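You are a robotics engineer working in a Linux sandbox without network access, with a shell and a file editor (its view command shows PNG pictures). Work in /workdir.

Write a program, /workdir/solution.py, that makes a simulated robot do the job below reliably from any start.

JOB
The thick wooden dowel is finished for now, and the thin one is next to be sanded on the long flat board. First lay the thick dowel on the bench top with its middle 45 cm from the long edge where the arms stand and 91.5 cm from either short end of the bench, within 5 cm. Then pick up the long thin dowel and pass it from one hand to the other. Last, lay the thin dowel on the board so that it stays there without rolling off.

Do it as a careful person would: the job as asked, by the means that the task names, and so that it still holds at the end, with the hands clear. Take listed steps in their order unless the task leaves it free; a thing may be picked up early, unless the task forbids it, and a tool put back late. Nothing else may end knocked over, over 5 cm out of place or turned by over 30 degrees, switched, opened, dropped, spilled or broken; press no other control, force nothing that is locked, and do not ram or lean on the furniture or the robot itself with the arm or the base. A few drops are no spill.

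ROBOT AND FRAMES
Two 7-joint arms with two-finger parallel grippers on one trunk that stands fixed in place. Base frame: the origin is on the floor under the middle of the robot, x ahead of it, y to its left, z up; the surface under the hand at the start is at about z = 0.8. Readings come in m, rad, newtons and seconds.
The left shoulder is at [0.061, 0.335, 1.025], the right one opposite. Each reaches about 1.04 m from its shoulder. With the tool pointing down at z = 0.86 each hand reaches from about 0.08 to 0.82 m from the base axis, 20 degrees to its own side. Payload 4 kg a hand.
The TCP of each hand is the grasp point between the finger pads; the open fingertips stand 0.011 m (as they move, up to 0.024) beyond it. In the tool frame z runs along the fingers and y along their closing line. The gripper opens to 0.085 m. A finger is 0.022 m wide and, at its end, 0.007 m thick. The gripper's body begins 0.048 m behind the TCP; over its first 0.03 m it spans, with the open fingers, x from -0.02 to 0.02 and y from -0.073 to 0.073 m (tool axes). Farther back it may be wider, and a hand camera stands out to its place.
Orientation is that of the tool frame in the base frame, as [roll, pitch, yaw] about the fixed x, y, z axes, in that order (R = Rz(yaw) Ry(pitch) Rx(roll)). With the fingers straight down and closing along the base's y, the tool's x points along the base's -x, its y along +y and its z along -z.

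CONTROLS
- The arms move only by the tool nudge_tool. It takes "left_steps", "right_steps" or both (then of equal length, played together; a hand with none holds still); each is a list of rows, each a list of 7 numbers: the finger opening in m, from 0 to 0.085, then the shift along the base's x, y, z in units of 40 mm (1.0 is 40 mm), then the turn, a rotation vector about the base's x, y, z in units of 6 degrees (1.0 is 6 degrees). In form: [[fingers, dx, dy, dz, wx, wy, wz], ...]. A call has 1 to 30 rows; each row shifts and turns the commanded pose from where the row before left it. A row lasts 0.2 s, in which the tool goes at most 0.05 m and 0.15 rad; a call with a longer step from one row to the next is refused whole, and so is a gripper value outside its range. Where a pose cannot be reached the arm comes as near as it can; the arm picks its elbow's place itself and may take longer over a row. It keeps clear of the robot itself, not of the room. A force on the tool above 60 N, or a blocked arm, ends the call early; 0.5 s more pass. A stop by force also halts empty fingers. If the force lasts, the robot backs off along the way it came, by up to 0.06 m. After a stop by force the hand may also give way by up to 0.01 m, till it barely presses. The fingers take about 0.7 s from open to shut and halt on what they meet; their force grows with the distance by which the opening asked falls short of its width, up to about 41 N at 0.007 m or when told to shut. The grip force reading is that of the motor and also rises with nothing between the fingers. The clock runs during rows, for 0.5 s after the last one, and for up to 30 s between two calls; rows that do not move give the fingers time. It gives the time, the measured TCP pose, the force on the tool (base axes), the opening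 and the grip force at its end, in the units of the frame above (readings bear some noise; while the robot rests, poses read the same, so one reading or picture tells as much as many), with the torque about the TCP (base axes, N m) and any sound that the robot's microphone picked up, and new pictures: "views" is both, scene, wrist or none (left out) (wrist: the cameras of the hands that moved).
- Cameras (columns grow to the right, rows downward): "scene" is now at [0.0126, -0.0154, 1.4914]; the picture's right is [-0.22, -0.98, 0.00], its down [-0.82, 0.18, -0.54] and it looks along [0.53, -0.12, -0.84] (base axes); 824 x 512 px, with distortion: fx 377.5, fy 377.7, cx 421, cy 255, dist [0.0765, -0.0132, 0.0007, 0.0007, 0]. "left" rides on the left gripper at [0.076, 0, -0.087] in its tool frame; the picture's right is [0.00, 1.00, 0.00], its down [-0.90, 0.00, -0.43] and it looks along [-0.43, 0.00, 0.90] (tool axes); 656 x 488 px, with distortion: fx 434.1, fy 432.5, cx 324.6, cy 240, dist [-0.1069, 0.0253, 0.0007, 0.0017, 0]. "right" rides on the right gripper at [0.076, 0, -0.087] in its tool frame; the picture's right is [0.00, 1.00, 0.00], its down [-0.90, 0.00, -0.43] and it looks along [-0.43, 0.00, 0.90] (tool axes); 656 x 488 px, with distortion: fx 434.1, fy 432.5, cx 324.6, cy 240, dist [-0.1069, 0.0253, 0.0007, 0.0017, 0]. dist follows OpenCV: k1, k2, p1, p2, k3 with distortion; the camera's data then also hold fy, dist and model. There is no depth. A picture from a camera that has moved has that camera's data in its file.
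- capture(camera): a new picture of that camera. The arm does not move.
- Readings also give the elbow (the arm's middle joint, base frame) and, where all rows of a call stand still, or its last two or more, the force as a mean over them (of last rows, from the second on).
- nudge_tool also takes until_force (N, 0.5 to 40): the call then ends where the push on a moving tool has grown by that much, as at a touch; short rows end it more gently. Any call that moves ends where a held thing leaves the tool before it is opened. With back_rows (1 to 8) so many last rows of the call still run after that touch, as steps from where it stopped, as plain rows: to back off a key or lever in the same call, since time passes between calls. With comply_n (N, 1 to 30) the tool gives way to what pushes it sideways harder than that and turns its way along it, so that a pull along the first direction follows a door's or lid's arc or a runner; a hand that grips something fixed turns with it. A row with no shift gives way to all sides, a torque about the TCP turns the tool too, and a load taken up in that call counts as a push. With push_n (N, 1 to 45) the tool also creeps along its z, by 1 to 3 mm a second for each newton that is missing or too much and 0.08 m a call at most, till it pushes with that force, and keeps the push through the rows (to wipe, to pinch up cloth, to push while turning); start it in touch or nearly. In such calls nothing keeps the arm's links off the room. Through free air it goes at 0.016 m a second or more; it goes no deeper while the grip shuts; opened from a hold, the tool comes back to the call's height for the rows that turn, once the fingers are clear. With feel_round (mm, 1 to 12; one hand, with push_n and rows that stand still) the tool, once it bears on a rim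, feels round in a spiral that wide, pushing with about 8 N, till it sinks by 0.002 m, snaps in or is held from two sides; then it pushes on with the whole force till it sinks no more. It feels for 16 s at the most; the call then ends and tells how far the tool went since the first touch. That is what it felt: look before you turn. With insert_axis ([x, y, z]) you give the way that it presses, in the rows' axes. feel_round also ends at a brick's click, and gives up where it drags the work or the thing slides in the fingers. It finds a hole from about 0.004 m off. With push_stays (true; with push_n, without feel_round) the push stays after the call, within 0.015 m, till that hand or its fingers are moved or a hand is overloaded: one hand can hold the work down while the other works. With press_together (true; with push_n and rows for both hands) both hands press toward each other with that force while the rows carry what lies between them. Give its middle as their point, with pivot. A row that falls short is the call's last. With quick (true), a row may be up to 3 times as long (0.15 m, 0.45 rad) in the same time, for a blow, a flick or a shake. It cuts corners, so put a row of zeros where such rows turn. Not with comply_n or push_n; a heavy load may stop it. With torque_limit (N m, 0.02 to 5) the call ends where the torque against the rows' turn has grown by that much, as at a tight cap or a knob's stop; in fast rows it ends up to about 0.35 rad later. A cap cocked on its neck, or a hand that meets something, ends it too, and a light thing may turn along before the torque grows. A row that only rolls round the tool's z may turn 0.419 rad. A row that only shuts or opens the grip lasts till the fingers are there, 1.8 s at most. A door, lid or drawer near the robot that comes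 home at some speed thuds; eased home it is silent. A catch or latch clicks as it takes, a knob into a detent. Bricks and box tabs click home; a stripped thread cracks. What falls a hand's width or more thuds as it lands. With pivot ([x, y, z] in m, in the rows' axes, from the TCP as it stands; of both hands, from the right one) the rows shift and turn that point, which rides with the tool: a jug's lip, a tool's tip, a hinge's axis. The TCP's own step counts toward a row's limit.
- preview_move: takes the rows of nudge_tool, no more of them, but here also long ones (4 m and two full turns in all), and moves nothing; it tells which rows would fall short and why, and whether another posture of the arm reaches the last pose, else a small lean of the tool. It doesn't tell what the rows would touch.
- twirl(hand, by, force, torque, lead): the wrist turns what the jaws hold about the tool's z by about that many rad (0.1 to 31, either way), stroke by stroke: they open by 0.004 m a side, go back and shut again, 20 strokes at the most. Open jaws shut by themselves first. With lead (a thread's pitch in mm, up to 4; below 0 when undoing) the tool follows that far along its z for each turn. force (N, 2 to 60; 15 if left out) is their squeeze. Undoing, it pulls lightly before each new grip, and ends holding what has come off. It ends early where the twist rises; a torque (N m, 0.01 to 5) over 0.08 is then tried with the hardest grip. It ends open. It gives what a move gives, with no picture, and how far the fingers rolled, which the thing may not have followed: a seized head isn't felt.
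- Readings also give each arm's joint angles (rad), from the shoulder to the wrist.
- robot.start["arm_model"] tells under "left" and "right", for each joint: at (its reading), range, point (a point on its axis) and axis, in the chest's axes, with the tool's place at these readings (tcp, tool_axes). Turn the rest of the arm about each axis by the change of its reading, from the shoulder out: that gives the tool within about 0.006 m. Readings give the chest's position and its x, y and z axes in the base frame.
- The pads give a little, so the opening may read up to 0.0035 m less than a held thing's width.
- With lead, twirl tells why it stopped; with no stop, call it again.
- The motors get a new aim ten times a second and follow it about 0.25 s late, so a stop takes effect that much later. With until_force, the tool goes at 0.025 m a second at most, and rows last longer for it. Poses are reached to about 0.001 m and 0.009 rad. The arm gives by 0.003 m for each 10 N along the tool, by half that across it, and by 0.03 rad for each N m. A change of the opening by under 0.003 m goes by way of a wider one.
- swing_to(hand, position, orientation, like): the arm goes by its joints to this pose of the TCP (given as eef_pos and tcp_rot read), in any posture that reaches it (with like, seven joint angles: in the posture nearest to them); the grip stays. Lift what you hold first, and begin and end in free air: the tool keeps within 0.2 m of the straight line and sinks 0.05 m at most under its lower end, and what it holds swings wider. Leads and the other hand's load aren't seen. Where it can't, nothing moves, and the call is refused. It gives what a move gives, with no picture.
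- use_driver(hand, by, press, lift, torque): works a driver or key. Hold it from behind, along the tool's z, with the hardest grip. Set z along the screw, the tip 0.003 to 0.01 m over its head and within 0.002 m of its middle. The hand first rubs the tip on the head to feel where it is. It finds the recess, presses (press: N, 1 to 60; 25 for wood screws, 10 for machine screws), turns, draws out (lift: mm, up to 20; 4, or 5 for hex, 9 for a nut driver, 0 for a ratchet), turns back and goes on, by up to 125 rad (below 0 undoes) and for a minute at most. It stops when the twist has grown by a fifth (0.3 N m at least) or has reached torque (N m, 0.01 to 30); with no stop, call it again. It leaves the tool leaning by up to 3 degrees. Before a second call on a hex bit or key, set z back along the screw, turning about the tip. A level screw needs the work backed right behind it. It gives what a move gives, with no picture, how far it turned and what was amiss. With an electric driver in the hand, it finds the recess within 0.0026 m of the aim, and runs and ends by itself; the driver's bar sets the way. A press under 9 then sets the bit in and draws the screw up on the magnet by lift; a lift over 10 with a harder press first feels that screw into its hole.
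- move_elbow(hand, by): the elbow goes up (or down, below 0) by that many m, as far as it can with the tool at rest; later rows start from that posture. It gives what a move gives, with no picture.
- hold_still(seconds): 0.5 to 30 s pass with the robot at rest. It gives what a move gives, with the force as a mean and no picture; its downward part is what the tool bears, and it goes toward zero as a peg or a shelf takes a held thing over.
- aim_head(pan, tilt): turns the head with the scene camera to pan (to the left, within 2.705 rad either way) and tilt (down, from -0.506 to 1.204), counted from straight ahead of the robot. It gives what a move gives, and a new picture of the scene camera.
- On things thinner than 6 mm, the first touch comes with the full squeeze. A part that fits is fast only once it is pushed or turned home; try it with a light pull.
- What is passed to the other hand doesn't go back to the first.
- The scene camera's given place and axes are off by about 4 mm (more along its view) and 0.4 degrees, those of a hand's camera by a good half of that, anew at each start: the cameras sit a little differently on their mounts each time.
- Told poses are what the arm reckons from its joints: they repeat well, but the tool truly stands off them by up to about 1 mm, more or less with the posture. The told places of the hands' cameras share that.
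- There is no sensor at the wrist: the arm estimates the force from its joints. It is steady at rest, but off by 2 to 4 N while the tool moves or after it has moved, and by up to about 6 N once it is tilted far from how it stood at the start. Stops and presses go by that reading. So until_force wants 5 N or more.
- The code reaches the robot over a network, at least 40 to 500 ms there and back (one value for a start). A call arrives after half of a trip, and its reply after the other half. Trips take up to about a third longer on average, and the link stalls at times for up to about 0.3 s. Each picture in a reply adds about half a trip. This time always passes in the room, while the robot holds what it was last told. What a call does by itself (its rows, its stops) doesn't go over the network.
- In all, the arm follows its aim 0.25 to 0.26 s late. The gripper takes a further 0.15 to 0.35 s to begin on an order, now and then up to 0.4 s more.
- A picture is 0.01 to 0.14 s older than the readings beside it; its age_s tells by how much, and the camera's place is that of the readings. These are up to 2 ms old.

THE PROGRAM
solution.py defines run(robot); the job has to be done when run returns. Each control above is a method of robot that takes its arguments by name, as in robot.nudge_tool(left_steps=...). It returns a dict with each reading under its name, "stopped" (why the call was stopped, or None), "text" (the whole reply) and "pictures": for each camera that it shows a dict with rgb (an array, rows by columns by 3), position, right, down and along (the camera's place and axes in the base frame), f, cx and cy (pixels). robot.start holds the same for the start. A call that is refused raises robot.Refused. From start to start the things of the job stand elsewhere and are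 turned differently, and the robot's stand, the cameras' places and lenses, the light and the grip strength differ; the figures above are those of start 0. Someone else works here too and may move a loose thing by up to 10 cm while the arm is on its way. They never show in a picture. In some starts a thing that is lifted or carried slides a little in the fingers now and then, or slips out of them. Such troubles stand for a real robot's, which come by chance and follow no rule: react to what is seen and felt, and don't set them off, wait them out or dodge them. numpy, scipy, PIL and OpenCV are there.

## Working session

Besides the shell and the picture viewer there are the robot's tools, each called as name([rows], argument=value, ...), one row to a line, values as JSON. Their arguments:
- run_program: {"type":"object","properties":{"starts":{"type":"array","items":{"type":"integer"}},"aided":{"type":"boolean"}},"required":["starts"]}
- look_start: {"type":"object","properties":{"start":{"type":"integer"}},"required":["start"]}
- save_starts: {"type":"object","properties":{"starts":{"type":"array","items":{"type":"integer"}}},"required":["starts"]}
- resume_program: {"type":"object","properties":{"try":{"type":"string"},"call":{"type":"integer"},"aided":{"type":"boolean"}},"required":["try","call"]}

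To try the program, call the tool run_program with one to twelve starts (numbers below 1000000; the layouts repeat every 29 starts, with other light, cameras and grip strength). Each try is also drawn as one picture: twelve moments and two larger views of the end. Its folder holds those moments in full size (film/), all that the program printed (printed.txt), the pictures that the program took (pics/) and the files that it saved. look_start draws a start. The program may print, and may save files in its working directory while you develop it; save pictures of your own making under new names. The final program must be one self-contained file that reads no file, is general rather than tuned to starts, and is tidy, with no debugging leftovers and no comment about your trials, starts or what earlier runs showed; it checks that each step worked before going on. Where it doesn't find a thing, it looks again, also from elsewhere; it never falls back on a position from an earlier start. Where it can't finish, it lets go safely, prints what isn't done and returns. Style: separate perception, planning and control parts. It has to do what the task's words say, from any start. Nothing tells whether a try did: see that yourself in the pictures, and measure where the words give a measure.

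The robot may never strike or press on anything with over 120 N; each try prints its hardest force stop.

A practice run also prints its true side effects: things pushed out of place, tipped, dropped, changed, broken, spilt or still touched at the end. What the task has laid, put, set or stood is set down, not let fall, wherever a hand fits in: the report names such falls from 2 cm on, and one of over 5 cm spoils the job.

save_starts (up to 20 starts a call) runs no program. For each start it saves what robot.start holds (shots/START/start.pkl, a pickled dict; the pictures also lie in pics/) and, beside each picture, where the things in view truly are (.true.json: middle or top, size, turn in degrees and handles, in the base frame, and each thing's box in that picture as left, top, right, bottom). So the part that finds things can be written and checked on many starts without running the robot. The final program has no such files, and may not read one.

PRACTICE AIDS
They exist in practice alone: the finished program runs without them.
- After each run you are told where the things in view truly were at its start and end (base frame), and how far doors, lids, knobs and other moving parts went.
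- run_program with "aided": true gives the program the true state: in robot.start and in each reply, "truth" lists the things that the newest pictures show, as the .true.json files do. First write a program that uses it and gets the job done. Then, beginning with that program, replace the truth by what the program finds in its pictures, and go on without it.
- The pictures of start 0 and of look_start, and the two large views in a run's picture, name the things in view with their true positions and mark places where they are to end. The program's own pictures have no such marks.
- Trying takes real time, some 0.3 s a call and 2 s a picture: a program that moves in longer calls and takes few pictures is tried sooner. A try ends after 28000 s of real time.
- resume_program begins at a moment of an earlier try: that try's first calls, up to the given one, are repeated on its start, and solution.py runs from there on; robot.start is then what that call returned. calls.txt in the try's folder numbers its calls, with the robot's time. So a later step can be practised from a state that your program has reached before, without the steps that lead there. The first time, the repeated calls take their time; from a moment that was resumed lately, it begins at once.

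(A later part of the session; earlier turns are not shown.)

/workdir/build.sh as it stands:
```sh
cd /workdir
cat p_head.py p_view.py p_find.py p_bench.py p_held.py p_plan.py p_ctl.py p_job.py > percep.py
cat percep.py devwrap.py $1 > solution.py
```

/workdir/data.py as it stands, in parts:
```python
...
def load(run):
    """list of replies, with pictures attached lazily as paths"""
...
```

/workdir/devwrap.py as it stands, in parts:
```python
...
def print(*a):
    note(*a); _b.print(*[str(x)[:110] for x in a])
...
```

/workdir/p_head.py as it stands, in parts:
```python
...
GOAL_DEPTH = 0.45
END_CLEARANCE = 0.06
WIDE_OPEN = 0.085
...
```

View /workdir/runs/006_start7/film.png

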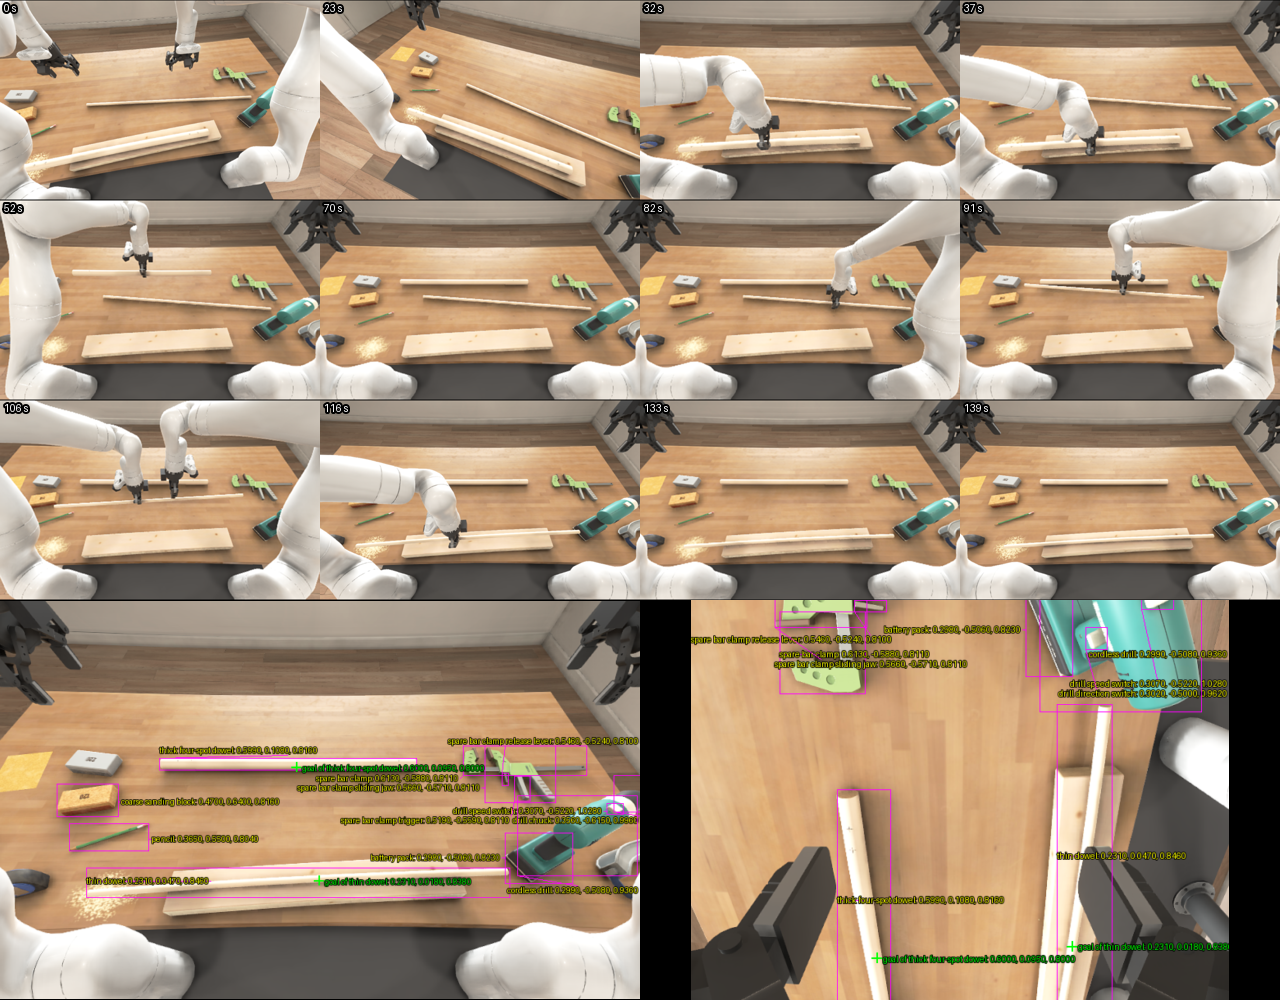

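```bash
cd /workdir && python - <<'E'
from data import *
for r in ('runs/005_start7','runs/006_start7','runs/006_start15'):
    L=load(r)
    print(r,[(d['left_gripper_force'],d['right_gripper_force']) for d in L if 'left_width' in d and max(d['left_gripper_force'],d['right_gripper_force'])>5])
L=load('runs/006_start7'); print(L[4]['text'][:600]); print(L[15]['left_contact_force'],L[24]['left_contact_force'],L[38]['right_contact_force'],L[71]['left_contact_force'],L[54]['left_contact_force'],L[54]['right_contact_force'])
E
sed -i 's/END_CLEARANCE = 0.06/END_CLEARANCE = 0.05/' p_head.py; sh build.sh
```

```text
runs/005_start7 [(27.5, 0.1), (27.4, 0.0), (27.8, 0.0), (27.9, 0.1), (27.8, 0.0), (0.2, 22.4), (0.1, 22.4), (0.1, 19.9), (0.1, 19.5), (0.1, 27.7), (0.2, 27.6), (0.2, 27.1), (0.1, 27.9), (27.7, 27.4), (28.1, 0.0), (27.5, 0.0), (27.7, 0.1), (27.4, 0.0), (28.2, 0.0), (27.8, 0.1)]
runs/006_start7 [(28.2, 0.1), (28.0, 0.1), (27.7, 0.1), (27.4, 0.0), (28.0, 0.1), (0.1, 27.7), (0.1, 28.2), (0.0, 27.6), (0.0, 28.0), (0.0, 27.9), (0.0, 27.7), (0.0, 28.1), (27.7, 28.1), (28.2, 0.1), (27.7, 0.0), (27.5, 0.3), (27.3, 0.0), (28.0, 0.1), (27.3, 0.0), (28.1, 0.1), (27.5, 0.2)]
runs/006_start15 [(21.0, 0.1), (21.0, 0.0), (20.9, 0.1), (20.9, 0.1), (20.5, 0.0), (0.1, 20.9), (0.0, 20.7), (0.1, 20.2), (0.1, 20.7), (0.1, 20.9), (0.0, 20.8), (0.1, 20.9), (21.2, 20.6), (20.7, 0.0), (20.8, 0.0), (20.7, 0.2), (20.9, 0.0), (20.5, 0.0), (20.6, 0.0), (21.2, 0.0), (20.7, 0.1)]
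time: 21.1
left_eef_pos: [0.4397, 0.42, 1.1997]
left_tcp_rot: [-3.14, 0.0, 1.576]
left_contact_force: [0.4, -0.8, -0.1]
left_moment: [0.02, -0.04, 0.11]
left_width: 0.0852
left_gripper_force: 0.1
left_joint angles: [-0.183, 0.201, 0.072, 1.138, -0.014, 1.803, -1.325]
left_elbow: [0.1421, 0.3511, 1.4369]
right_eef_pos: [0.4402, -0.4199, 1.2003]
right_tcp_rot: [-3.138, 0.002, -1.571]
right_contact_force: [-0.7, 0.8, 1.3]
right_moment: [-0.08, 0.02, 0.07]
right_width: 0.0852
right_gripper_force: 0.1
right_joint angles: [-0.194, 0.199, 0.061, 1.138, -0.014, 1.801, -1.321]
right_elbow: [0.1411, -0.
[-0.5, 0.0, 11.6] [0.8, -1.1, -2.1] [0.6, 3.0, 1.8] [0.4, -0.9, 0.4] [3.3, -1.5, 0.8] [-2.1, 1.5, -1.5]
```

run_program(starts=[39,40,43,45,46,47,48,49,50,51,52,53], aided=true)

```text
start 39: the program ran to its end; ended at 167 s after 83 calls; force stops 0; side effects: none; picture: runs/007_start39/film.png
truly, at the start (base frame, m): thick four-spot dowel middle [0.266, 0.078, 0.854], turned 92.0 degrees; bench top top [0.49, 0.045, 0.8], turned 90.0 degrees; thin dowel middle [0.469, -0.11, 0.808], turned 87.0 degrees; backer board top top [0.281, -0.032, 0.838], turned 93.0 degrees; drill speed switch middle [0.357, -0.572, 1.028], slid to 0.0 (shut 0.0, open 0.014); cordless drill middle [0.349, -0.558, 0.936], turned -62.0 degrees; backer board middle [0.281, -0.032, 0.819], turned 93.0 degrees; battery pack middle [0.348, -0.556, 0.823], turned -62.0 degrees; drill chuck middle [0.406, -0.665, 0.996], turned to 0.0 degrees (shut 0.0, open 360.0); spare bar clamp release lever middle [0.596, -0.574, 0.81], turned to -0.0 degrees (shut 0.0, open 22.0); spare bar clamp middle [0.663, -0.638, 0.811], turned -80.0 degrees; pencil middle [0.415, 0.5, 0.804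], turned 114.0 degrees; spare bar clamp trigger middle [0.569, -0.609, 0.811], turned to -0.0 degrees (shut 0.0, open 24.0)
truly, at the end (base frame, m): thick four-spot dowel middle [0.647, 0.031, 0.816], turned 89.0 degrees; bench top top [0.49, 0.045, 0.8], turned 90.0 degrees; thin dowel middle [0.277, -0.037, 0.846], turned 94.0 degrees; backer board top top [0.281, -0.032, 0.838], turned 93.0 degrees; drill speed switch middle [0.357, -0.572, 1.028], slid to 0.0 (shut 0.0, open 0.014); cordless drill middle [0.349, -0.558, 0.936], turned -62.0 degrees; drill chuck middle [0.406, -0.665, 0.996], turned to 0.0 degrees (shut 0.0, open 360.0); pencil middle [0.415, 0.5, 0.804], turned 114.0 degrees; battery pack middle [0.348, -0.556, 0.823], turned -62.0 degrees; coarse sanding block middle [0.52, 0.59, 0.816], turned 102.0 degrees; tape measure middle [0.29, 0.62, 0.833], turned 110.0 degrees; spare bar clamp release lever middle [0.596, -0.574, 0.81], turned to -0.0 degrees (shut 0.0, open 22.0)
truly, parts that move: drill speed switch slides from 0 (shut) to 14 (open) mm: 0 at the start, 0 to 0 on the way, 0 at the end; drill chuck turns from 0 (shut) to 360 (open) degrees: 0 at the start, 0 to 0 on the way, 0 at the end; spare bar clamp release lever turns from 0 (shut) to 22 (open) degrees: -0 at the start, -0 to -0 on the way, -0 at the end; spare bar clamp trigger turns from 0 (shut) to 24 (open) degrees: -0 at the start, -0 to -0 on the way, -0 at the end
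The job is done.

start 40: the program ran to its end; ended at 180 s after 84 calls; force stops 0; side effects: none; picture: runs/007_start40/film.png
truly, at the start (base frame, m): thick four-spot dowel middle [0.216, 0.078, 0.854], turned 92.0 degrees; bench top top [0.44, 0.045, 0.8], turned 90.0 degrees; thin dowel middle [0.449, -0.06, 0.808], turned -88.0 degrees; backer board top top [0.231, -0.032, 0.838], turned 93.0 degrees; backer board middle [0.231, -0.032, 0.819], turned 93.0 degrees; pencil middle [0.365, 0.5, 0.804], turned 114.0 degrees; drill speed switch middle [0.307, -0.572, 1.028], slid to 0.0 (shut 0.0, open 0.014); cordless drill middle [0.299, -0.558, 0.936], turned -62.0 degrees; coarse sanding block middle [0.47, 0.59, 0.816], turned 102.0 degrees
truly, at the end (base frame, m): thick four-spot dowel middle [0.596, 0.037, 0.816], turned 90.0 degrees; bench top top [0.44, 0.045, 0.8], turned 90.0 degrees; thin dowel middle [0.231, -0.027, 0.846], turned -87.0 degrees; backer board top top [0.231, -0.032, 0.838], turned 93.0 degrees; drill speed switch middle [0.307, -0.572, 1.028], slid to 0.0 (shut 0.0, open 0.014); cordless drill middle [0.299, -0.558, 0.936], turned -62.0 degrees; drill chuck middle [0.356, -0.665, 0.996], turned to 0.0 degrees (shut 0.0, open 360.0); pencil middle [0.365, 0.5, 0.804], turned 114.0 degrees; coarse sanding block middle [0.47, 0.59, 0.816], turned 102.0 degrees; battery pack middle [0.298, -0.556, 0.823], turned -62.0 degrees; spare bar clamp release lever middle [0.545, -0.575, 0.81], turned to -0.0 degrees (shut 0.0, open 22.0); spare bar clamp trigger middle [0.518, -0.609, 0.811], turned to -0.0 degrees (shut 0.0, open 24.0); spare bar clamp middle [0.613, -0.638, 0.811], turned -80.0 degrees
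truly, parts that move: drill speed switch slides from 0 (shut) to 14 (open) mm: 0 at the start, 0 to 0 on the way, 0 at the end; drill chuck turns from 0 (shut) to 360 (open) degrees: 0 at the start, 0 to 0 on the way, 0 at the end; spare bar clamp release lever turns from 0 (shut) to 22 (open) degrees: -0 at the start, -0 to -0 on the way, -0 at the end; spare bar clamp trigger turns from 0 (shut) to 24 (open) degrees: -0 at the start, -0 to -0 on the way, -0 at the end
The job is done.

start 43: the program ran to its end; ended at 147 s after 84 calls; force stops 0; side effects: none; picture: runs/007_start43/film.png
truly, at the start (base frame, m): thick four-spot dowel middle [0.316, 0.078, 0.854], turned 92.0 degrees; bench top top [0.54, 0.045, 0.8], turned 90.0 degrees; thin dowel middle [0.566, -0.126, 0.808], turned 87.0 degrees; backer board top top [0.331, -0.032, 0.838], turned 93.0 degrees; backer board middle [0.331, -0.032, 0.819], turned 93.0 degrees; pencil middle [0.465, 0.5, 0.804], turned 114.0 degrees; cordless drill middle [0.399, -0.558, 0.936], turned -62.0 degrees; drill speed switch middle [0.407, -0.572, 1.028], slid to 0.0 (shut 0.0, open 0.014); coarse sanding block middle [0.57, 0.59, 0.816], turned 102.0 degrees
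truly, at the end (base frame, m): thick four-spot dowel middle [0.696, 0.033, 0.816], turned 90.0 degrees; bench top top [0.54, 0.045, 0.8], turned 90.0 degrees; thin dowel middle [0.33, -0.032, 0.846], turned 93.0 degrees; backer board top top [0.331, -0.032, 0.838], turned 93.0 degrees; drill speed switch middle [0.407, -0.572, 1.028], slid to 0.0 (shut 0.0, open 0.014); drill direction switch middle [0.401, -0.55, 0.962], slid to 0.006 (shut -0.006, open 0.006); cordless drill middle [0.399, -0.558, 0.936], turned -62.0 degrees; drill chuck middle [0.456, -0.665, 0.996], turned to 0.0 degrees (shut 0.0, open 360.0); battery pack middle [0.398, -0.556, 0.823], turned -62.0 degrees; pencil middle [0.465, 0.5, 0.804], turned 114.0 degrees; tape measure middle [0.34, 0.62, 0.833], turned 110.0 degrees; coarse sanding block middle [0.57, 0.59, 0.816], turned 102.0 degrees
truly, parts that move: drill speed switch slides from 0 (shut) to 14 (open) mm: 0 at the start, 0 to 0 on the way, 0 at the end; drill chuck turns from 0 (shut) to 360 (open) degrees: 0 at the start, 0 to 0 on the way, 0 at the end; drill direction switch slides from -6 (shut) to 6 (open) mm: 6 at the start, 6 to 6 on the way, 6 at the end; spare bar clamp release lever turns from 0 (shut) to 22 (open) degrees: -0 at the start, -0 to -0 on the way, -0 at the end; spare bar clamp trigger turns from 0 (shut) to 24 (open) degrees: -0 at the start, -0 to -0 on the way, -0 at the end
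The job is done.

start 45: the program ran to its end; ended at 169 s after 104 calls; force stops 0; side effects: none; picture: runs/007_start45/film.png
truly, at the start (base frame, m): thick four-spot dowel middle [0.316, 0.078, 0.854], turned 92.0 degrees; bench top top [0.54, 0.045, 0.8], turned 90.0 degrees; thin dowel middle [0.529, -0.163, 0.808], turned -89.0 degrees; backer board top top [0.331, -0.032, 0.838], turned 93.0 degrees; backer board middle [0.331, -0.032, 0.819], turned 93.0 degrees; drill speed switch middle [0.407, -0.572, 1.028], slid to 0.0 (shut 0.0, open 0.014); cordless drill middle [0.399, -0.558, 0.936], turned -62.0 degrees; pencil middle [0.465, 0.5, 0.804], turned 114.0 degrees; battery pack middle [0.398, -0.556, 0.823], turned -62.0 degrees
truly, at the end (base frame, m): thick four-spot dowel middle [0.698, 0.038, 0.816], turned 90.0 degrees; bench top top [0.54, 0.045, 0.8], turned 90.0 degrees; thin dowel middle [0.329, -0.02, 0.846], turned -86.0 degrees; backer board top top [0.331, -0.032, 0.838], turned 93.0 degrees; drill speed switch middle [0.407, -0.572, 1.028], slid to 0.0 (shut 0.0, open 0.014); drill direction switch middle [0.402, -0.55, 0.962], slid to 0.006 (shut -0.006, open 0.006); cordless drill middle [0.399, -0.558, 0.936], turned -62.0 degrees; drill chuck middle [0.456, -0.665, 0.996], turned to 0.0 degrees (shut 0.0, open 360.0); battery pack middle [0.398, -0.556, 0.823], turned -62.0 degrees; pencil middle [0.465, 0.5, 0.804], turned 114.0 degrees; tape measure middle [0.34, 0.62, 0.833], turned 110.0 degrees; coarse sanding block middle [0.57, 0.59, 0.816], turned 102.0 degrees
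truly, parts that move: drill speed switch slides from 0 (shut) to 14 (open) mm: 0 at the start, 0 to 0 on the way, 0 at the end; drill chuck turns from 0 (shut) to 360 (open) degrees: 0 at the start, 0 to 0 on the way, 0 at the end; drill direction switch slides from -6 (shut) to 6 (open) mm: 6 at the start, 6 to 6 on the way, 6 at the end; spare bar clamp release lever turns from 0 (shut) to 22 (open) degrees: -0 at the start, -0 to -0 on the way, -0 at the end; spare bar clamp trigger turns from 0 (shut) to 24 (open) degrees: -0 at the start, -0 to -0 on the way, -0 at the end; spare bar clamp sliding jaw slides from 0 (shut) to 155 (open) mm: 35 at the start, 35 to 35 on the way, 35 at the end
Setback: the right hand does not hold the thin dowel
The job is done.

start 46: the program ran to its end; ended at 165 s after 84 calls; force stops 0; side effects: none; picture: runs/007_start46/film.png
truly, at the start (base frame, m): thick four-spot dowel middle [0.216, 0.078, 0.854], turned 92.0 degrees; bench top top [0.44, 0.045, 0.8], turned 90.0 degrees; thin dowel middle [0.447, -0.092, 0.808], turned 86.0 degrees; backer board top top [0.231, -0.032, 0.838], turned 93.0 degrees; backer board middle [0.231, -0.032, 0.819], turned 93.0 degrees; spare bar clamp middle [0.613, -0.638, 0.811], turned -80.0 degrees; pencil middle [0.365, 0.5, 0.804], turned 114.0 degrees; cordless drill middle [0.299, -0.558, 0.936], turned -62.0 degrees; spare bar clamp release lever middle [0.546, -0.574, 0.81], turned to -0.0 degrees (shut 0.0, open 22.0); battery pack middle [0.298, -0.556, 0.823], turned -62.0 degrees; spare bar clamp trigger middle [0.519, -0.609, 0.811], turned to -0.0 degrees (shut 0.0, open 24.0)
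truly, at the end (base frame, m): thick four-spot dowel middle [0.598, 0.058, 0.816], turned 90.0 degrees; bench top top [0.44, 0.045, 0.8], turned 90.0 degrees; thin dowel middle [0.231, -0.022, 0.846], turned 93.0 degrees; backer board top top [0.231, -0.032, 0.838], turned 93.0 degrees; drill speed switch middle [0.307, -0.572, 1.028], slid to 0.0 (shut 0.0, open 0.014); cordless drill middle [0.299, -0.558, 0.936], turned -62.0 degrees; drill chuck middle [0.356, -0.665, 0.996], turned to 0.0 degrees (shut 0.0, open 360.0); pencil middle [0.365, 0.5, 0.804], turned 114.0 degrees; coarse sanding block middle [0.47, 0.59, 0.816], turned 102.0 degrees; battery pack middle [0.298, -0.556, 0.823], turned -62.0 degrees; spare bar clamp release lever middle [0.546, -0.574, 0.81], turned to -0.0 degrees (shut 0.0, open 22.0); spare bar clamp trigger middle [0.519, -0.609, 0.811], turned to -0.0 degrees (shut 0.0, open 24.0); spare bar clamp middle [0.613, -0.638, 0.811], turned -80.0 degrees
truly, parts that move: spare bar clamp release lever turns from 0 (shut) to 22 (open) degrees: -0 at the start, -0 to -0 on the way, -0 at the end; spare bar clamp trigger turns from 0 (shut) to 24 (open) degrees: -0 at the start, -0 to -0 on the way, -0 at the end; drill speed switch slides from 0 (shut) to 14 (open) mm: 0 at the start, 0 to 0 on the way, 0 at the end; drill chuck turns from 0 (shut) to 360 (open) degrees: 0 at the start, 0 to 0 on the way, 0 at the end; drill direction switch slides from -6 (shut) to 6 (open) mm: 6 at the start, 6 to 6 on the way, 6 at the end
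The job is done.

start 47: the program ran to its end; ended at 163 s after 83 calls; force stops 0; side effects: none; picture: runs/007_start47/film.png
truly, at the start (base frame, m): thick four-spot dowel middle [0.266, 0.028, 0.854], turned 92.0 degrees; bench top top [0.49, -0.005, 0.8], turned 90.0 degrees; thin dowel middle [0.512, -0.176, 0.808], turned -88.0 degrees; backer board top top [0.281, -0.082, 0.838], turned 93.0 degrees; cordless drill middle [0.349, -0.608, 0.936], turned -62.0 degrees; drill speed switch middle [0.357, -0.622, 1.028], slid to 0.0 (shut 0.0, open 0.014); spare bar clamp middle [0.663, -0.688, 0.811], turned -80.0 degrees; spare bar clamp release lever middle [0.596, -0.624, 0.81], turned to -0.0 degrees (shut 0.0, open 22.0); battery pack middle [0.348, -0.606, 0.823], turned -62.0 degrees; spare bar clamp trigger middle [0.569, -0.659, 0.811], turned to -0.0 degrees (shut 0.0, open 24.0); backer board middle [0.281, -0.082, 0.819], turned 93.0 degrees; pencil middle [0.415, 0.45, 0.804], turned 114.0 degrees; drill chuck middle [0.406, -0.715, 0.996], turned to 0.0 degrees (shut 0.0, open 360.0); spare bar clamp sliding jaw middle [0.616, -0.671, 0.811], slid to 0.035 (shut 0.0, open 0.155); coarse sanding block middle [0.52, 0.54, 0.816], turned 102.0 degrees
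truly, at the end (base frame, m): thick four-spot dowel middle [0.646, 0.001, 0.816], turned 90.0 degrees; bench top top [0.49, -0.005, 0.8], turned 90.0 degrees; thin dowel middle [0.281, -0.068, 0.846], turned -87.0 degrees; backer board top top [0.281, -0.082, 0.838], turned 93.0 degrees; drill speed switch middle [0.357, -0.622, 1.028], slid to 0.0 (shut 0.0, open 0.014); cordless drill middle [0.349, -0.608, 0.936], turned -62.0 degrees; drill chuck middle [0.406, -0.715, 0.996], turned to 0.0 degrees (shut 0.0, open 360.0); pencil middle [0.415, 0.45, 0.804], turned 114.0 degrees; coarse sanding block middle [0.52, 0.54, 0.816], turned 102.0 degrees; tape measure middle [0.29, 0.57, 0.833], turned 110.0 degrees; battery pack middle [0.348, -0.606, 0.823], turned -62.0 degrees
truly, parts that move: drill speed switch slides from 0 (shut) to 14 (open) mm: 0 at the start, 0 to 0 on the way, 0 at the end; spare bar clamp release lever turns from 0 (shut) to 22 (open) degrees: -0 at the start, -0 to -0 on the way, -0 at the end; spare bar clamp trigger turns from 0 (shut) to 24 (open) degrees: -0 at the start, -0 to -0 on the way, -0 at the end; drill chuck turns from 0 (shut) to 360 (open) degrees: 0 at the start, 0 to 0 on the way, 0 at the end; spare bar clamp sliding jaw slides from 0 (shut) to 155 (open) mm: 35 at the start, 35 to 35 on the way, 35 at the end
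The job is done.

start 48: the program ran to its end; ended at 155 s after 84 calls; force stops 0; side effects: none; picture: runs/007_start48/film.png
truly, at the start (base frame, m): thick four-spot dowel middle [0.316, 0.078, 0.854], turned 92.0 degrees; bench top top [0.54, 0.045, 0.8], turned 90.0 degrees; thin dowel middle [0.558, -0.104, 0.808], turned 96.0 degrees; backer board top top [0.331, -0.032, 0.838], turned 93.0 degrees; backer board middle [0.331, -0.032, 0.819], turned 93.0 degrees; pencil middle [0.465, 0.5, 0.804], turned 114.0 degrees; cordless drill middle [0.399, -0.558, 0.936], turned -62.0 degrees; drill speed switch middle [0.407, -0.572, 1.028], slid to 0.0 (shut 0.0, open 0.014)
truly, at the end (base frame, m): thick four-spot dowel middle [0.703, 0.07, 0.816], turned 91.0 degrees; bench top top [0.54, 0.045, 0.8], turned 90.0 degrees; thin dowel middle [0.329, -0.01, 0.846], turned 93.0 degrees; backer board top top [0.331, -0.032, 0.838], turned 93.0 degrees; drill speed switch middle [0.407, -0.572, 1.028], slid to 0.0 (shut 0.0, open 0.014); drill direction switch middle [0.401, -0.55, 0.962], slid to 0.006 (shut -0.006, open 0.006); cordless drill middle [0.399, -0.558, 0.936], turned -62.0 degrees; drill chuck middle [0.456, -0.665, 0.996], turned to 0.0 degrees (shut 0.0, open 360.0); battery pack middle [0.398, -0.556, 0.823], turned -62.0 degrees; pencil middle [0.465, 0.5, 0.804], turned 114.0 degrees; tape measure middle [0.34, 0.62, 0.833], turned 110.0 degrees; coarse sanding block middle [0.57, 0.59, 0.816], turned 102.0 degrees
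truly, parts that move: drill speed switch slides from 0 (shut) to 14 (open) mm: 0 at the start, 0 to 0 on the way, 0 at the end; drill chuck turns from 0 (shut) to 360 (open) degrees: 0 at the start, 0 to 0 on the way, 0 at the end; drill direction switch slides from -6 (shut) to 6 (open) mm: 6 at the start, 6 to 6 on the way, 6 at the end; spare bar clamp release lever turns from 0 (shut) to 22 (open) degrees: -0 at the start, -0 to -0 on the way, -0 at the end; spare bar clamp trigger turns from 0 (shut) to 24 (open) degrees: -0 at the start, -0 to -0 on the way, -0 at the end
The job is done.

start 49: the program ran to its end; ended at 151 s after 84 calls; force stops 0; side effects: none; picture: runs/007_start49/film.png
truly, at the start (base frame, m): thick four-spot dowel middle [0.216, 0.078, 0.854], turned 92.0 degrees; bench top top [0.44, 0.045, 0.8], turned 90.0 degrees; thin dowel middle [0.458, -0.144, 0.808], turned 98.0 degrees; backer board top top [0.231, -0.032, 0.838], turned 93.0 degrees; cordless drill middle [0.299, -0.558, 0.936], turned -62.0 degrees; drill speed switch middle [0.307, -0.572, 1.028], slid to 0.0 (shut 0.0, open 0.014); backer board middle [0.231, -0.032, 0.819], turned 93.0 degrees; spare bar clamp middle [0.613, -0.638, 0.811], turned -80.0 degrees; spare bar clamp release lever middle [0.545, -0.575, 0.81], turned to -0.0 degrees (shut 0.0, open 22.0); battery pack middle [0.298, -0.556, 0.823], turned -62.0 degrees; spare bar clamp trigger middle [0.518, -0.609, 0.811], turned to -0.0 degrees (shut 0.0, open 24.0); pencil middle [0.365, 0.5, 0.804], turned 114.0 degrees; spare bar clamp sliding jaw middle [0.566, -0.622, 0.811], slid to 0.035 (shut 0.0, open 0.155); drill chuck middle [0.356, -0.665, 0.996], turned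 to 0.0 degrees (shut 0.0, open 360.0)
truly, at the end (base frame, m): thick four-spot dowel middle [0.6, 0.048, 0.816], turned 90.0 degrees; bench top top [0.44, 0.045, 0.8], turned 90.0 degrees; thin dowel middle [0.231, -0.022, 0.846], turned 93.0 degrees; backer board top top [0.231, -0.032, 0.838], turned 93.0 degrees; drill speed switch middle [0.307, -0.572, 1.028], slid to 0.0 (shut 0.0, open 0.014); drill direction switch middle [0.301, -0.55, 0.962], slid to 0.006 (shut -0.006, open 0.006); cordless drill middle [0.299, -0.558, 0.936], turned -62.0 degrees; drill chuck middle [0.356, -0.665, 0.996], turned to 0.0 degrees (shut 0.0, open 360.0); pencil middle [0.365, 0.5, 0.804], turned 114.0 degrees; coarse sanding block middle [0.47, 0.59, 0.816], turned 102.0 degrees; battery pack middle [0.298, -0.556, 0.823], turned -62.0 degrees; spare bar clamp release lever middle [0.545, -0.575, 0.81], turned to -0.0 degrees (shut 0.0, open 22.0); spare bar clamp trigger middle [0.518, -0.609, 0.811], turned to -0.0 degrees (shut 0.0, open 24.0); spare bar clamp middle [0.613, -0.638, 0.811], turned -80.0 degrees
truly, parts that move: drill speed switch slides from 0 (shut) to 14 (open) mm: 0 at the start, 0 to 0 on the way, 0 at the end; spare bar clamp release lever turns from 0 (shut) to 22 (open) degrees: -0 at the start, -0 to -0 on the way, -0 at the end; spare bar clamp trigger turns from 0 (shut) to 24 (open) degrees: -0 at the start, -0 to -0 on the way, -0 at the end; spare bar clamp sliding jaw slides from 0 (shut) to 155 (open) mm: 35 at the start, 35 to 35 on the way, 35 at the end; drill chuck turns from 0 (shut) to 360 (open) degrees: 0 at the start, 0 to 0 on the way, 0 at the end; drill direction switch slides from -6 (shut) to 6 (open) mm: 6 at the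 start, 6 to 6 on the way, 6 at the end
The job is done.

start 50: the program ran to its end; ended at 193 s after 122 calls; force stops 0; side effects: none; picture: runs/007_start50/film.png
truly, at the start (base frame, m): thick four-spot dowel middle [0.316, 0.128, 0.854], turned 92.0 degrees; bench top top [0.54, 0.095, 0.8], turned 90.0 degrees; thin dowel middle [0.537, -0.133, 0.808], turned 87.0 degrees; backer board top top [0.331, 0.018, 0.838], turned 93.0 degrees; backer board middle [0.331, 0.018, 0.819], turned 93.0 degrees; pencil middle [0.465, 0.55, 0.804], turned 114.0 degrees; cordless drill middle [0.399, -0.508, 0.936], turned -62.0 degrees; drill speed switch middle [0.407, -0.522, 1.028], slid to 0.0 (shut 0.0, open 0.014); battery pack middle [0.398, -0.506, 0.823], turned -62.0 degrees; coarse sanding block middle [0.57, 0.64, 0.816], turned 102.0 degrees; spare bar clamp release lever middle [0.646, -0.524, 0.81], turned to -0.0 degrees (shut 0.0, open 22.0); spare bar clamp middle [0.713, -0.588, 0.811], turned -80.0 degrees
truly, at the end (base frame, m): thick four-spot dowel middle [0.703, 0.091, 0.816], turned 90.0 degrees; bench top top [0.54, 0.095, 0.8], turned 90.0 degrees; thin dowel middle [0.336, 0.023, 0.846], turned 93.0 degrees; backer board top top [0.331, 0.018, 0.838], turned 93.0 degrees; drill speed switch middle [0.407, -0.522, 1.028], slid to 0.0 (shut 0.0, open 0.014); drill direction switch middle [0.402, -0.5, 0.962], slid to 0.006 (shut -0.006, open 0.006); cordless drill middle [0.399, -0.508, 0.936], turned -62.0 degrees; drill chuck middle [0.456, -0.615, 0.996], turned to 0.0 degrees (shut 0.0, open 360.0); battery pack middle [0.398, -0.506, 0.823], turned -62.0 degrees; pencil middle [0.465, 0.55, 0.804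], turned 114.0 degrees
truly, parts that move: drill speed switch slides from 0 (shut) to 14 (open) mm: 0 at the start, 0 to 0 on the way, 0 at the end; spare bar clamp release lever turns from 0 (shut) to 22 (open) degrees: -0 at the start, -0 to -0 on the way, -0 at the end; drill chuck turns from 0 (shut) to 360 (open) degrees: 0 at the start, 0 to 0 on the way, 0 at the end; drill direction switch slides from -6 (shut) to 6 (open) mm: 6 at the start, 6 to 6 on the way, 6 at the end; spare bar clamp trigger turns from 0 (shut) to 24 (open) degrees: -0 at the start, -0 to -0 on the way, -0 at the end; spare bar clamp sliding jaw slides from 0 (shut) to 155 (open) mm: 35 at the start, 35 to 35 on the way, 35 at the end
Setback: the right hand did not get to its aim (stopped in row 10 (right hand): the held thing left the tool; 
Setback: the right hand does not hold the thin dowel
The job is done.

start 51: the program ran to its end; ended at 164 s after 85 calls; force stops 0; side effects: none; picture: runs/007_start51/film.png
truly, at the start (base frame, m): thick four-spot dowel middle [0.266, 0.078, 0.854], turned 92.0 degrees; bench top top [0.49, 0.045, 0.8], turned 90.0 degrees; thin dowel middle [0.479, -0.065, 0.808], turned -83.0 degrees; backer board top top [0.281, -0.032, 0.838], turned 93.0 degrees; backer board middle [0.281, -0.032, 0.819], turned 93.0 degrees; pencil middle [0.415, 0.5, 0.804], turned 114.0 degrees; drill speed switch middle [0.357, -0.572, 1.028], slid to 0.0 (shut 0.0, open 0.014); cordless drill middle [0.349, -0.558, 0.936], turned -62.0 degrees; coarse sanding block middle [0.52, 0.59, 0.816], turned 102.0 degrees
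truly, at the end (base frame, m): thick four-spot dowel middle [0.642, 0.04, 0.816], turned 90.0 degrees; bench top top [0.49, 0.045, 0.8], turned 90.0 degrees; thin dowel middle [0.277, -0.02, 0.846], turned -87.0 degrees; backer board top top [0.281, -0.032, 0.838], turned 93.0 degrees; drill speed switch middle [0.357, -0.572, 1.028], slid to 0.0 (shut 0.0, open 0.014); drill direction switch middle [0.352, -0.55, 0.962], slid to 0.006 (shut -0.006, open 0.006); cordless drill middle [0.349, -0.558, 0.936], turned -62.0 degrees; drill chuck middle [0.406, -0.665, 0.996], turned to 0.0 degrees (shut 0.0, open 360.0); pencil middle [0.415, 0.5, 0.804], turned 114.0 degrees; battery pack middle [0.348, -0.556, 0.823], turned -62.0 degrees; coarse sanding block middle [0.52, 0.59, 0.816], turned 102.0 degrees; tape measure middle [0.29, 0.62, 0.833], turned 110.0 degrees; spare bar clamp release lever middle [0.596, -0.574, 0.81], turned to -0.0 degrees (shut 0.0, open 22.0)
truly, parts that move: drill speed switch slides from 0 (shut) to 14 (open) mm: 0 at the start, 0 to 0 on the way, 0 at the end; drill chuck turns from 0 (shut) to 360 (open) degrees: 0 at the start, 0 to 0 on the way, 0 at the end; spare bar clamp release lever turns from 0 (shut) to 22 (open) degrees: -0 at the start, -0 to -0 on the way, -0 at the end; drill direction switch slides from -6 (shut) to 6 (open) mm: 6 at the start, 6 to 6 on the way, 6 at the end
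The job is done.

start 52: the program ran to its end; ended at 178 s after 84 calls; force stops 0; side effects: none; picture: runs/007_start52/film.png
truly, at the start (base frame, m): thick four-spot dowel middle [0.266, 0.078, 0.854], turned 92.0 degrees; bench top top [0.49, 0.045, 0.8], turned 90.0 degrees; thin dowel middle [0.465, -0.062, 0.808], turned 88.0 degrees; backer board top top [0.281, -0.032, 0.838], turned 93.0 degrees; backer board middle [0.281, -0.032, 0.819], turned 93.0 degrees; pencil middle [0.415, 0.5, 0.804], turned 114.0 degrees; cordless drill middle [0.349, -0.558, 0.936], turned -62.0 degrees
truly, at the end (base frame, m): thick four-spot dowel middle [0.649, 0.045, 0.816], turned 90.0 degrees; bench top top [0.49, 0.045, 0.8], turned 90.0 degrees; thin dowel middle [0.28, -0.01, 0.846], turned 93.0 degrees; backer board top top [0.281, -0.032, 0.838], turned 93.0 degrees; drill speed switch middle [0.357, -0.572, 1.028], slid to 0.0 (shut 0.0, open 0.014); cordless drill middle [0.349, -0.558, 0.936], turned -62.0 degrees; drill chuck middle [0.406, -0.665, 0.996], turned to 0.0 degrees (shut 0.0, open 360.0); pencil middle [0.415, 0.5, 0.804], turned 114.0 degrees; battery pack middle [0.348, -0.556, 0.823], turned -62.0 degrees; coarse sanding block middle [0.52, 0.59, 0.816], turned 102.0 degrees; spare bar clamp release lever middle [0.596, -0.574, 0.81], turned to -0.0 degrees (shut 0.0, open 22.0); tape measure middle [0.29, 0.62, 0.833], turned 110.0 degrees
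truly, parts that move: spare bar clamp release lever turns from 0 (shut) to 22 (open) degrees: -0 at the start, -0 to -0 on the way, -0 at the end; drill speed switch slides from 0 (shut) to 14 (open) mm: 0 at the start, 0 to 0 on the way, 0 at the end; drill chuck turns from 0 (shut) to 360 (open) degrees: 0 at the start, 0 to 0 on the way, 0 at the end
The job is done.

start 53: the program ran to its end; ended at 143 s after 83 calls; force stops 0; side effects: none; picture: runs/007_start53/film.png
truly, at the start (base frame, m): thick four-spot dowel middle [0.216, 0.028, 0.854], turned 92.0 degrees; bench top top [0.44, -0.005, 0.8], turned 90.0 degrees; thin dowel middle [0.438, -0.166, 0.808], turned -93.0 degrees; backer board top top [0.231, -0.082, 0.838], turned 93.0 degrees; drill speed switch middle [0.307, -0.622, 1.028], slid to 0.0 (shut 0.0, open 0.014); cordless drill middle [0.299, -0.608, 0.936], turned -62.0 degrees; backer board middle [0.231, -0.082, 0.819], turned 93.0 degrees; drill chuck middle [0.356, -0.715, 0.996], turned to 0.0 degrees (shut 0.0, open 360.0); battery pack middle [0.298, -0.606, 0.823], turned -62.0 degrees; spare bar clamp middle [0.613, -0.688, 0.811], turned -80.0 degrees; spare bar clamp release lever middle [0.546, -0.624, 0.81], turned to -0.0 degrees (shut 0.0, open 22.0)
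truly, at the end (base frame, m): thick four-spot dowel middle [0.604, -0.006, 0.816], turned 90.0 degrees; bench top top [0.44, -0.005, 0.8], turned 90.0 degrees; thin dowel middle [0.236, -0.077, 0.846], turned -86.0 degrees; backer board top top [0.231, -0.082, 0.838], turned 93.0 degrees; drill speed switch middle [0.307, -0.622, 1.028], slid to 0.0 (shut 0.0, open 0.014); cordless drill middle [0.299, -0.608, 0.936], turned -62.0 degrees; drill chuck middle [0.356, -0.715, 0.996], turned to 0.0 degrees (shut 0.0, open 360.0); pencil middle [0.365, 0.45, 0.804], turned 114.0 degrees; coarse sanding block middle [0.47, 0.54, 0.816], turned 102.0 degrees; battery pack middle [0.298, -0.606, 0.823], turned -62.0 degrees; fine sanding block middle [0.6, 0.58, 0.816], turned 82.0 degrees; tape measure middle [0.24, 0.57, 0.833], turned 110.0 degrees
truly, parts that move: drill speed switch slides from 0 (shut) to 14 (open) mm: 0 at the start, 0 to 0 on the way, 0 at the end; drill chuck turns from 0 (shut) to 360 (open) degrees: 0 at the start, 0 to 0 on the way, 0 at the end; spare bar clamp release lever turns from 0 (shut) to 22 (open) degrees: -0 at the start, -0 to -0 on the way, -0 at the end; spare bar clamp trigger turns from 0 (shut) to 24 (open) degrees: -0 at the start, -0 to -0 on the way, -0 at the end
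The job is done.
```

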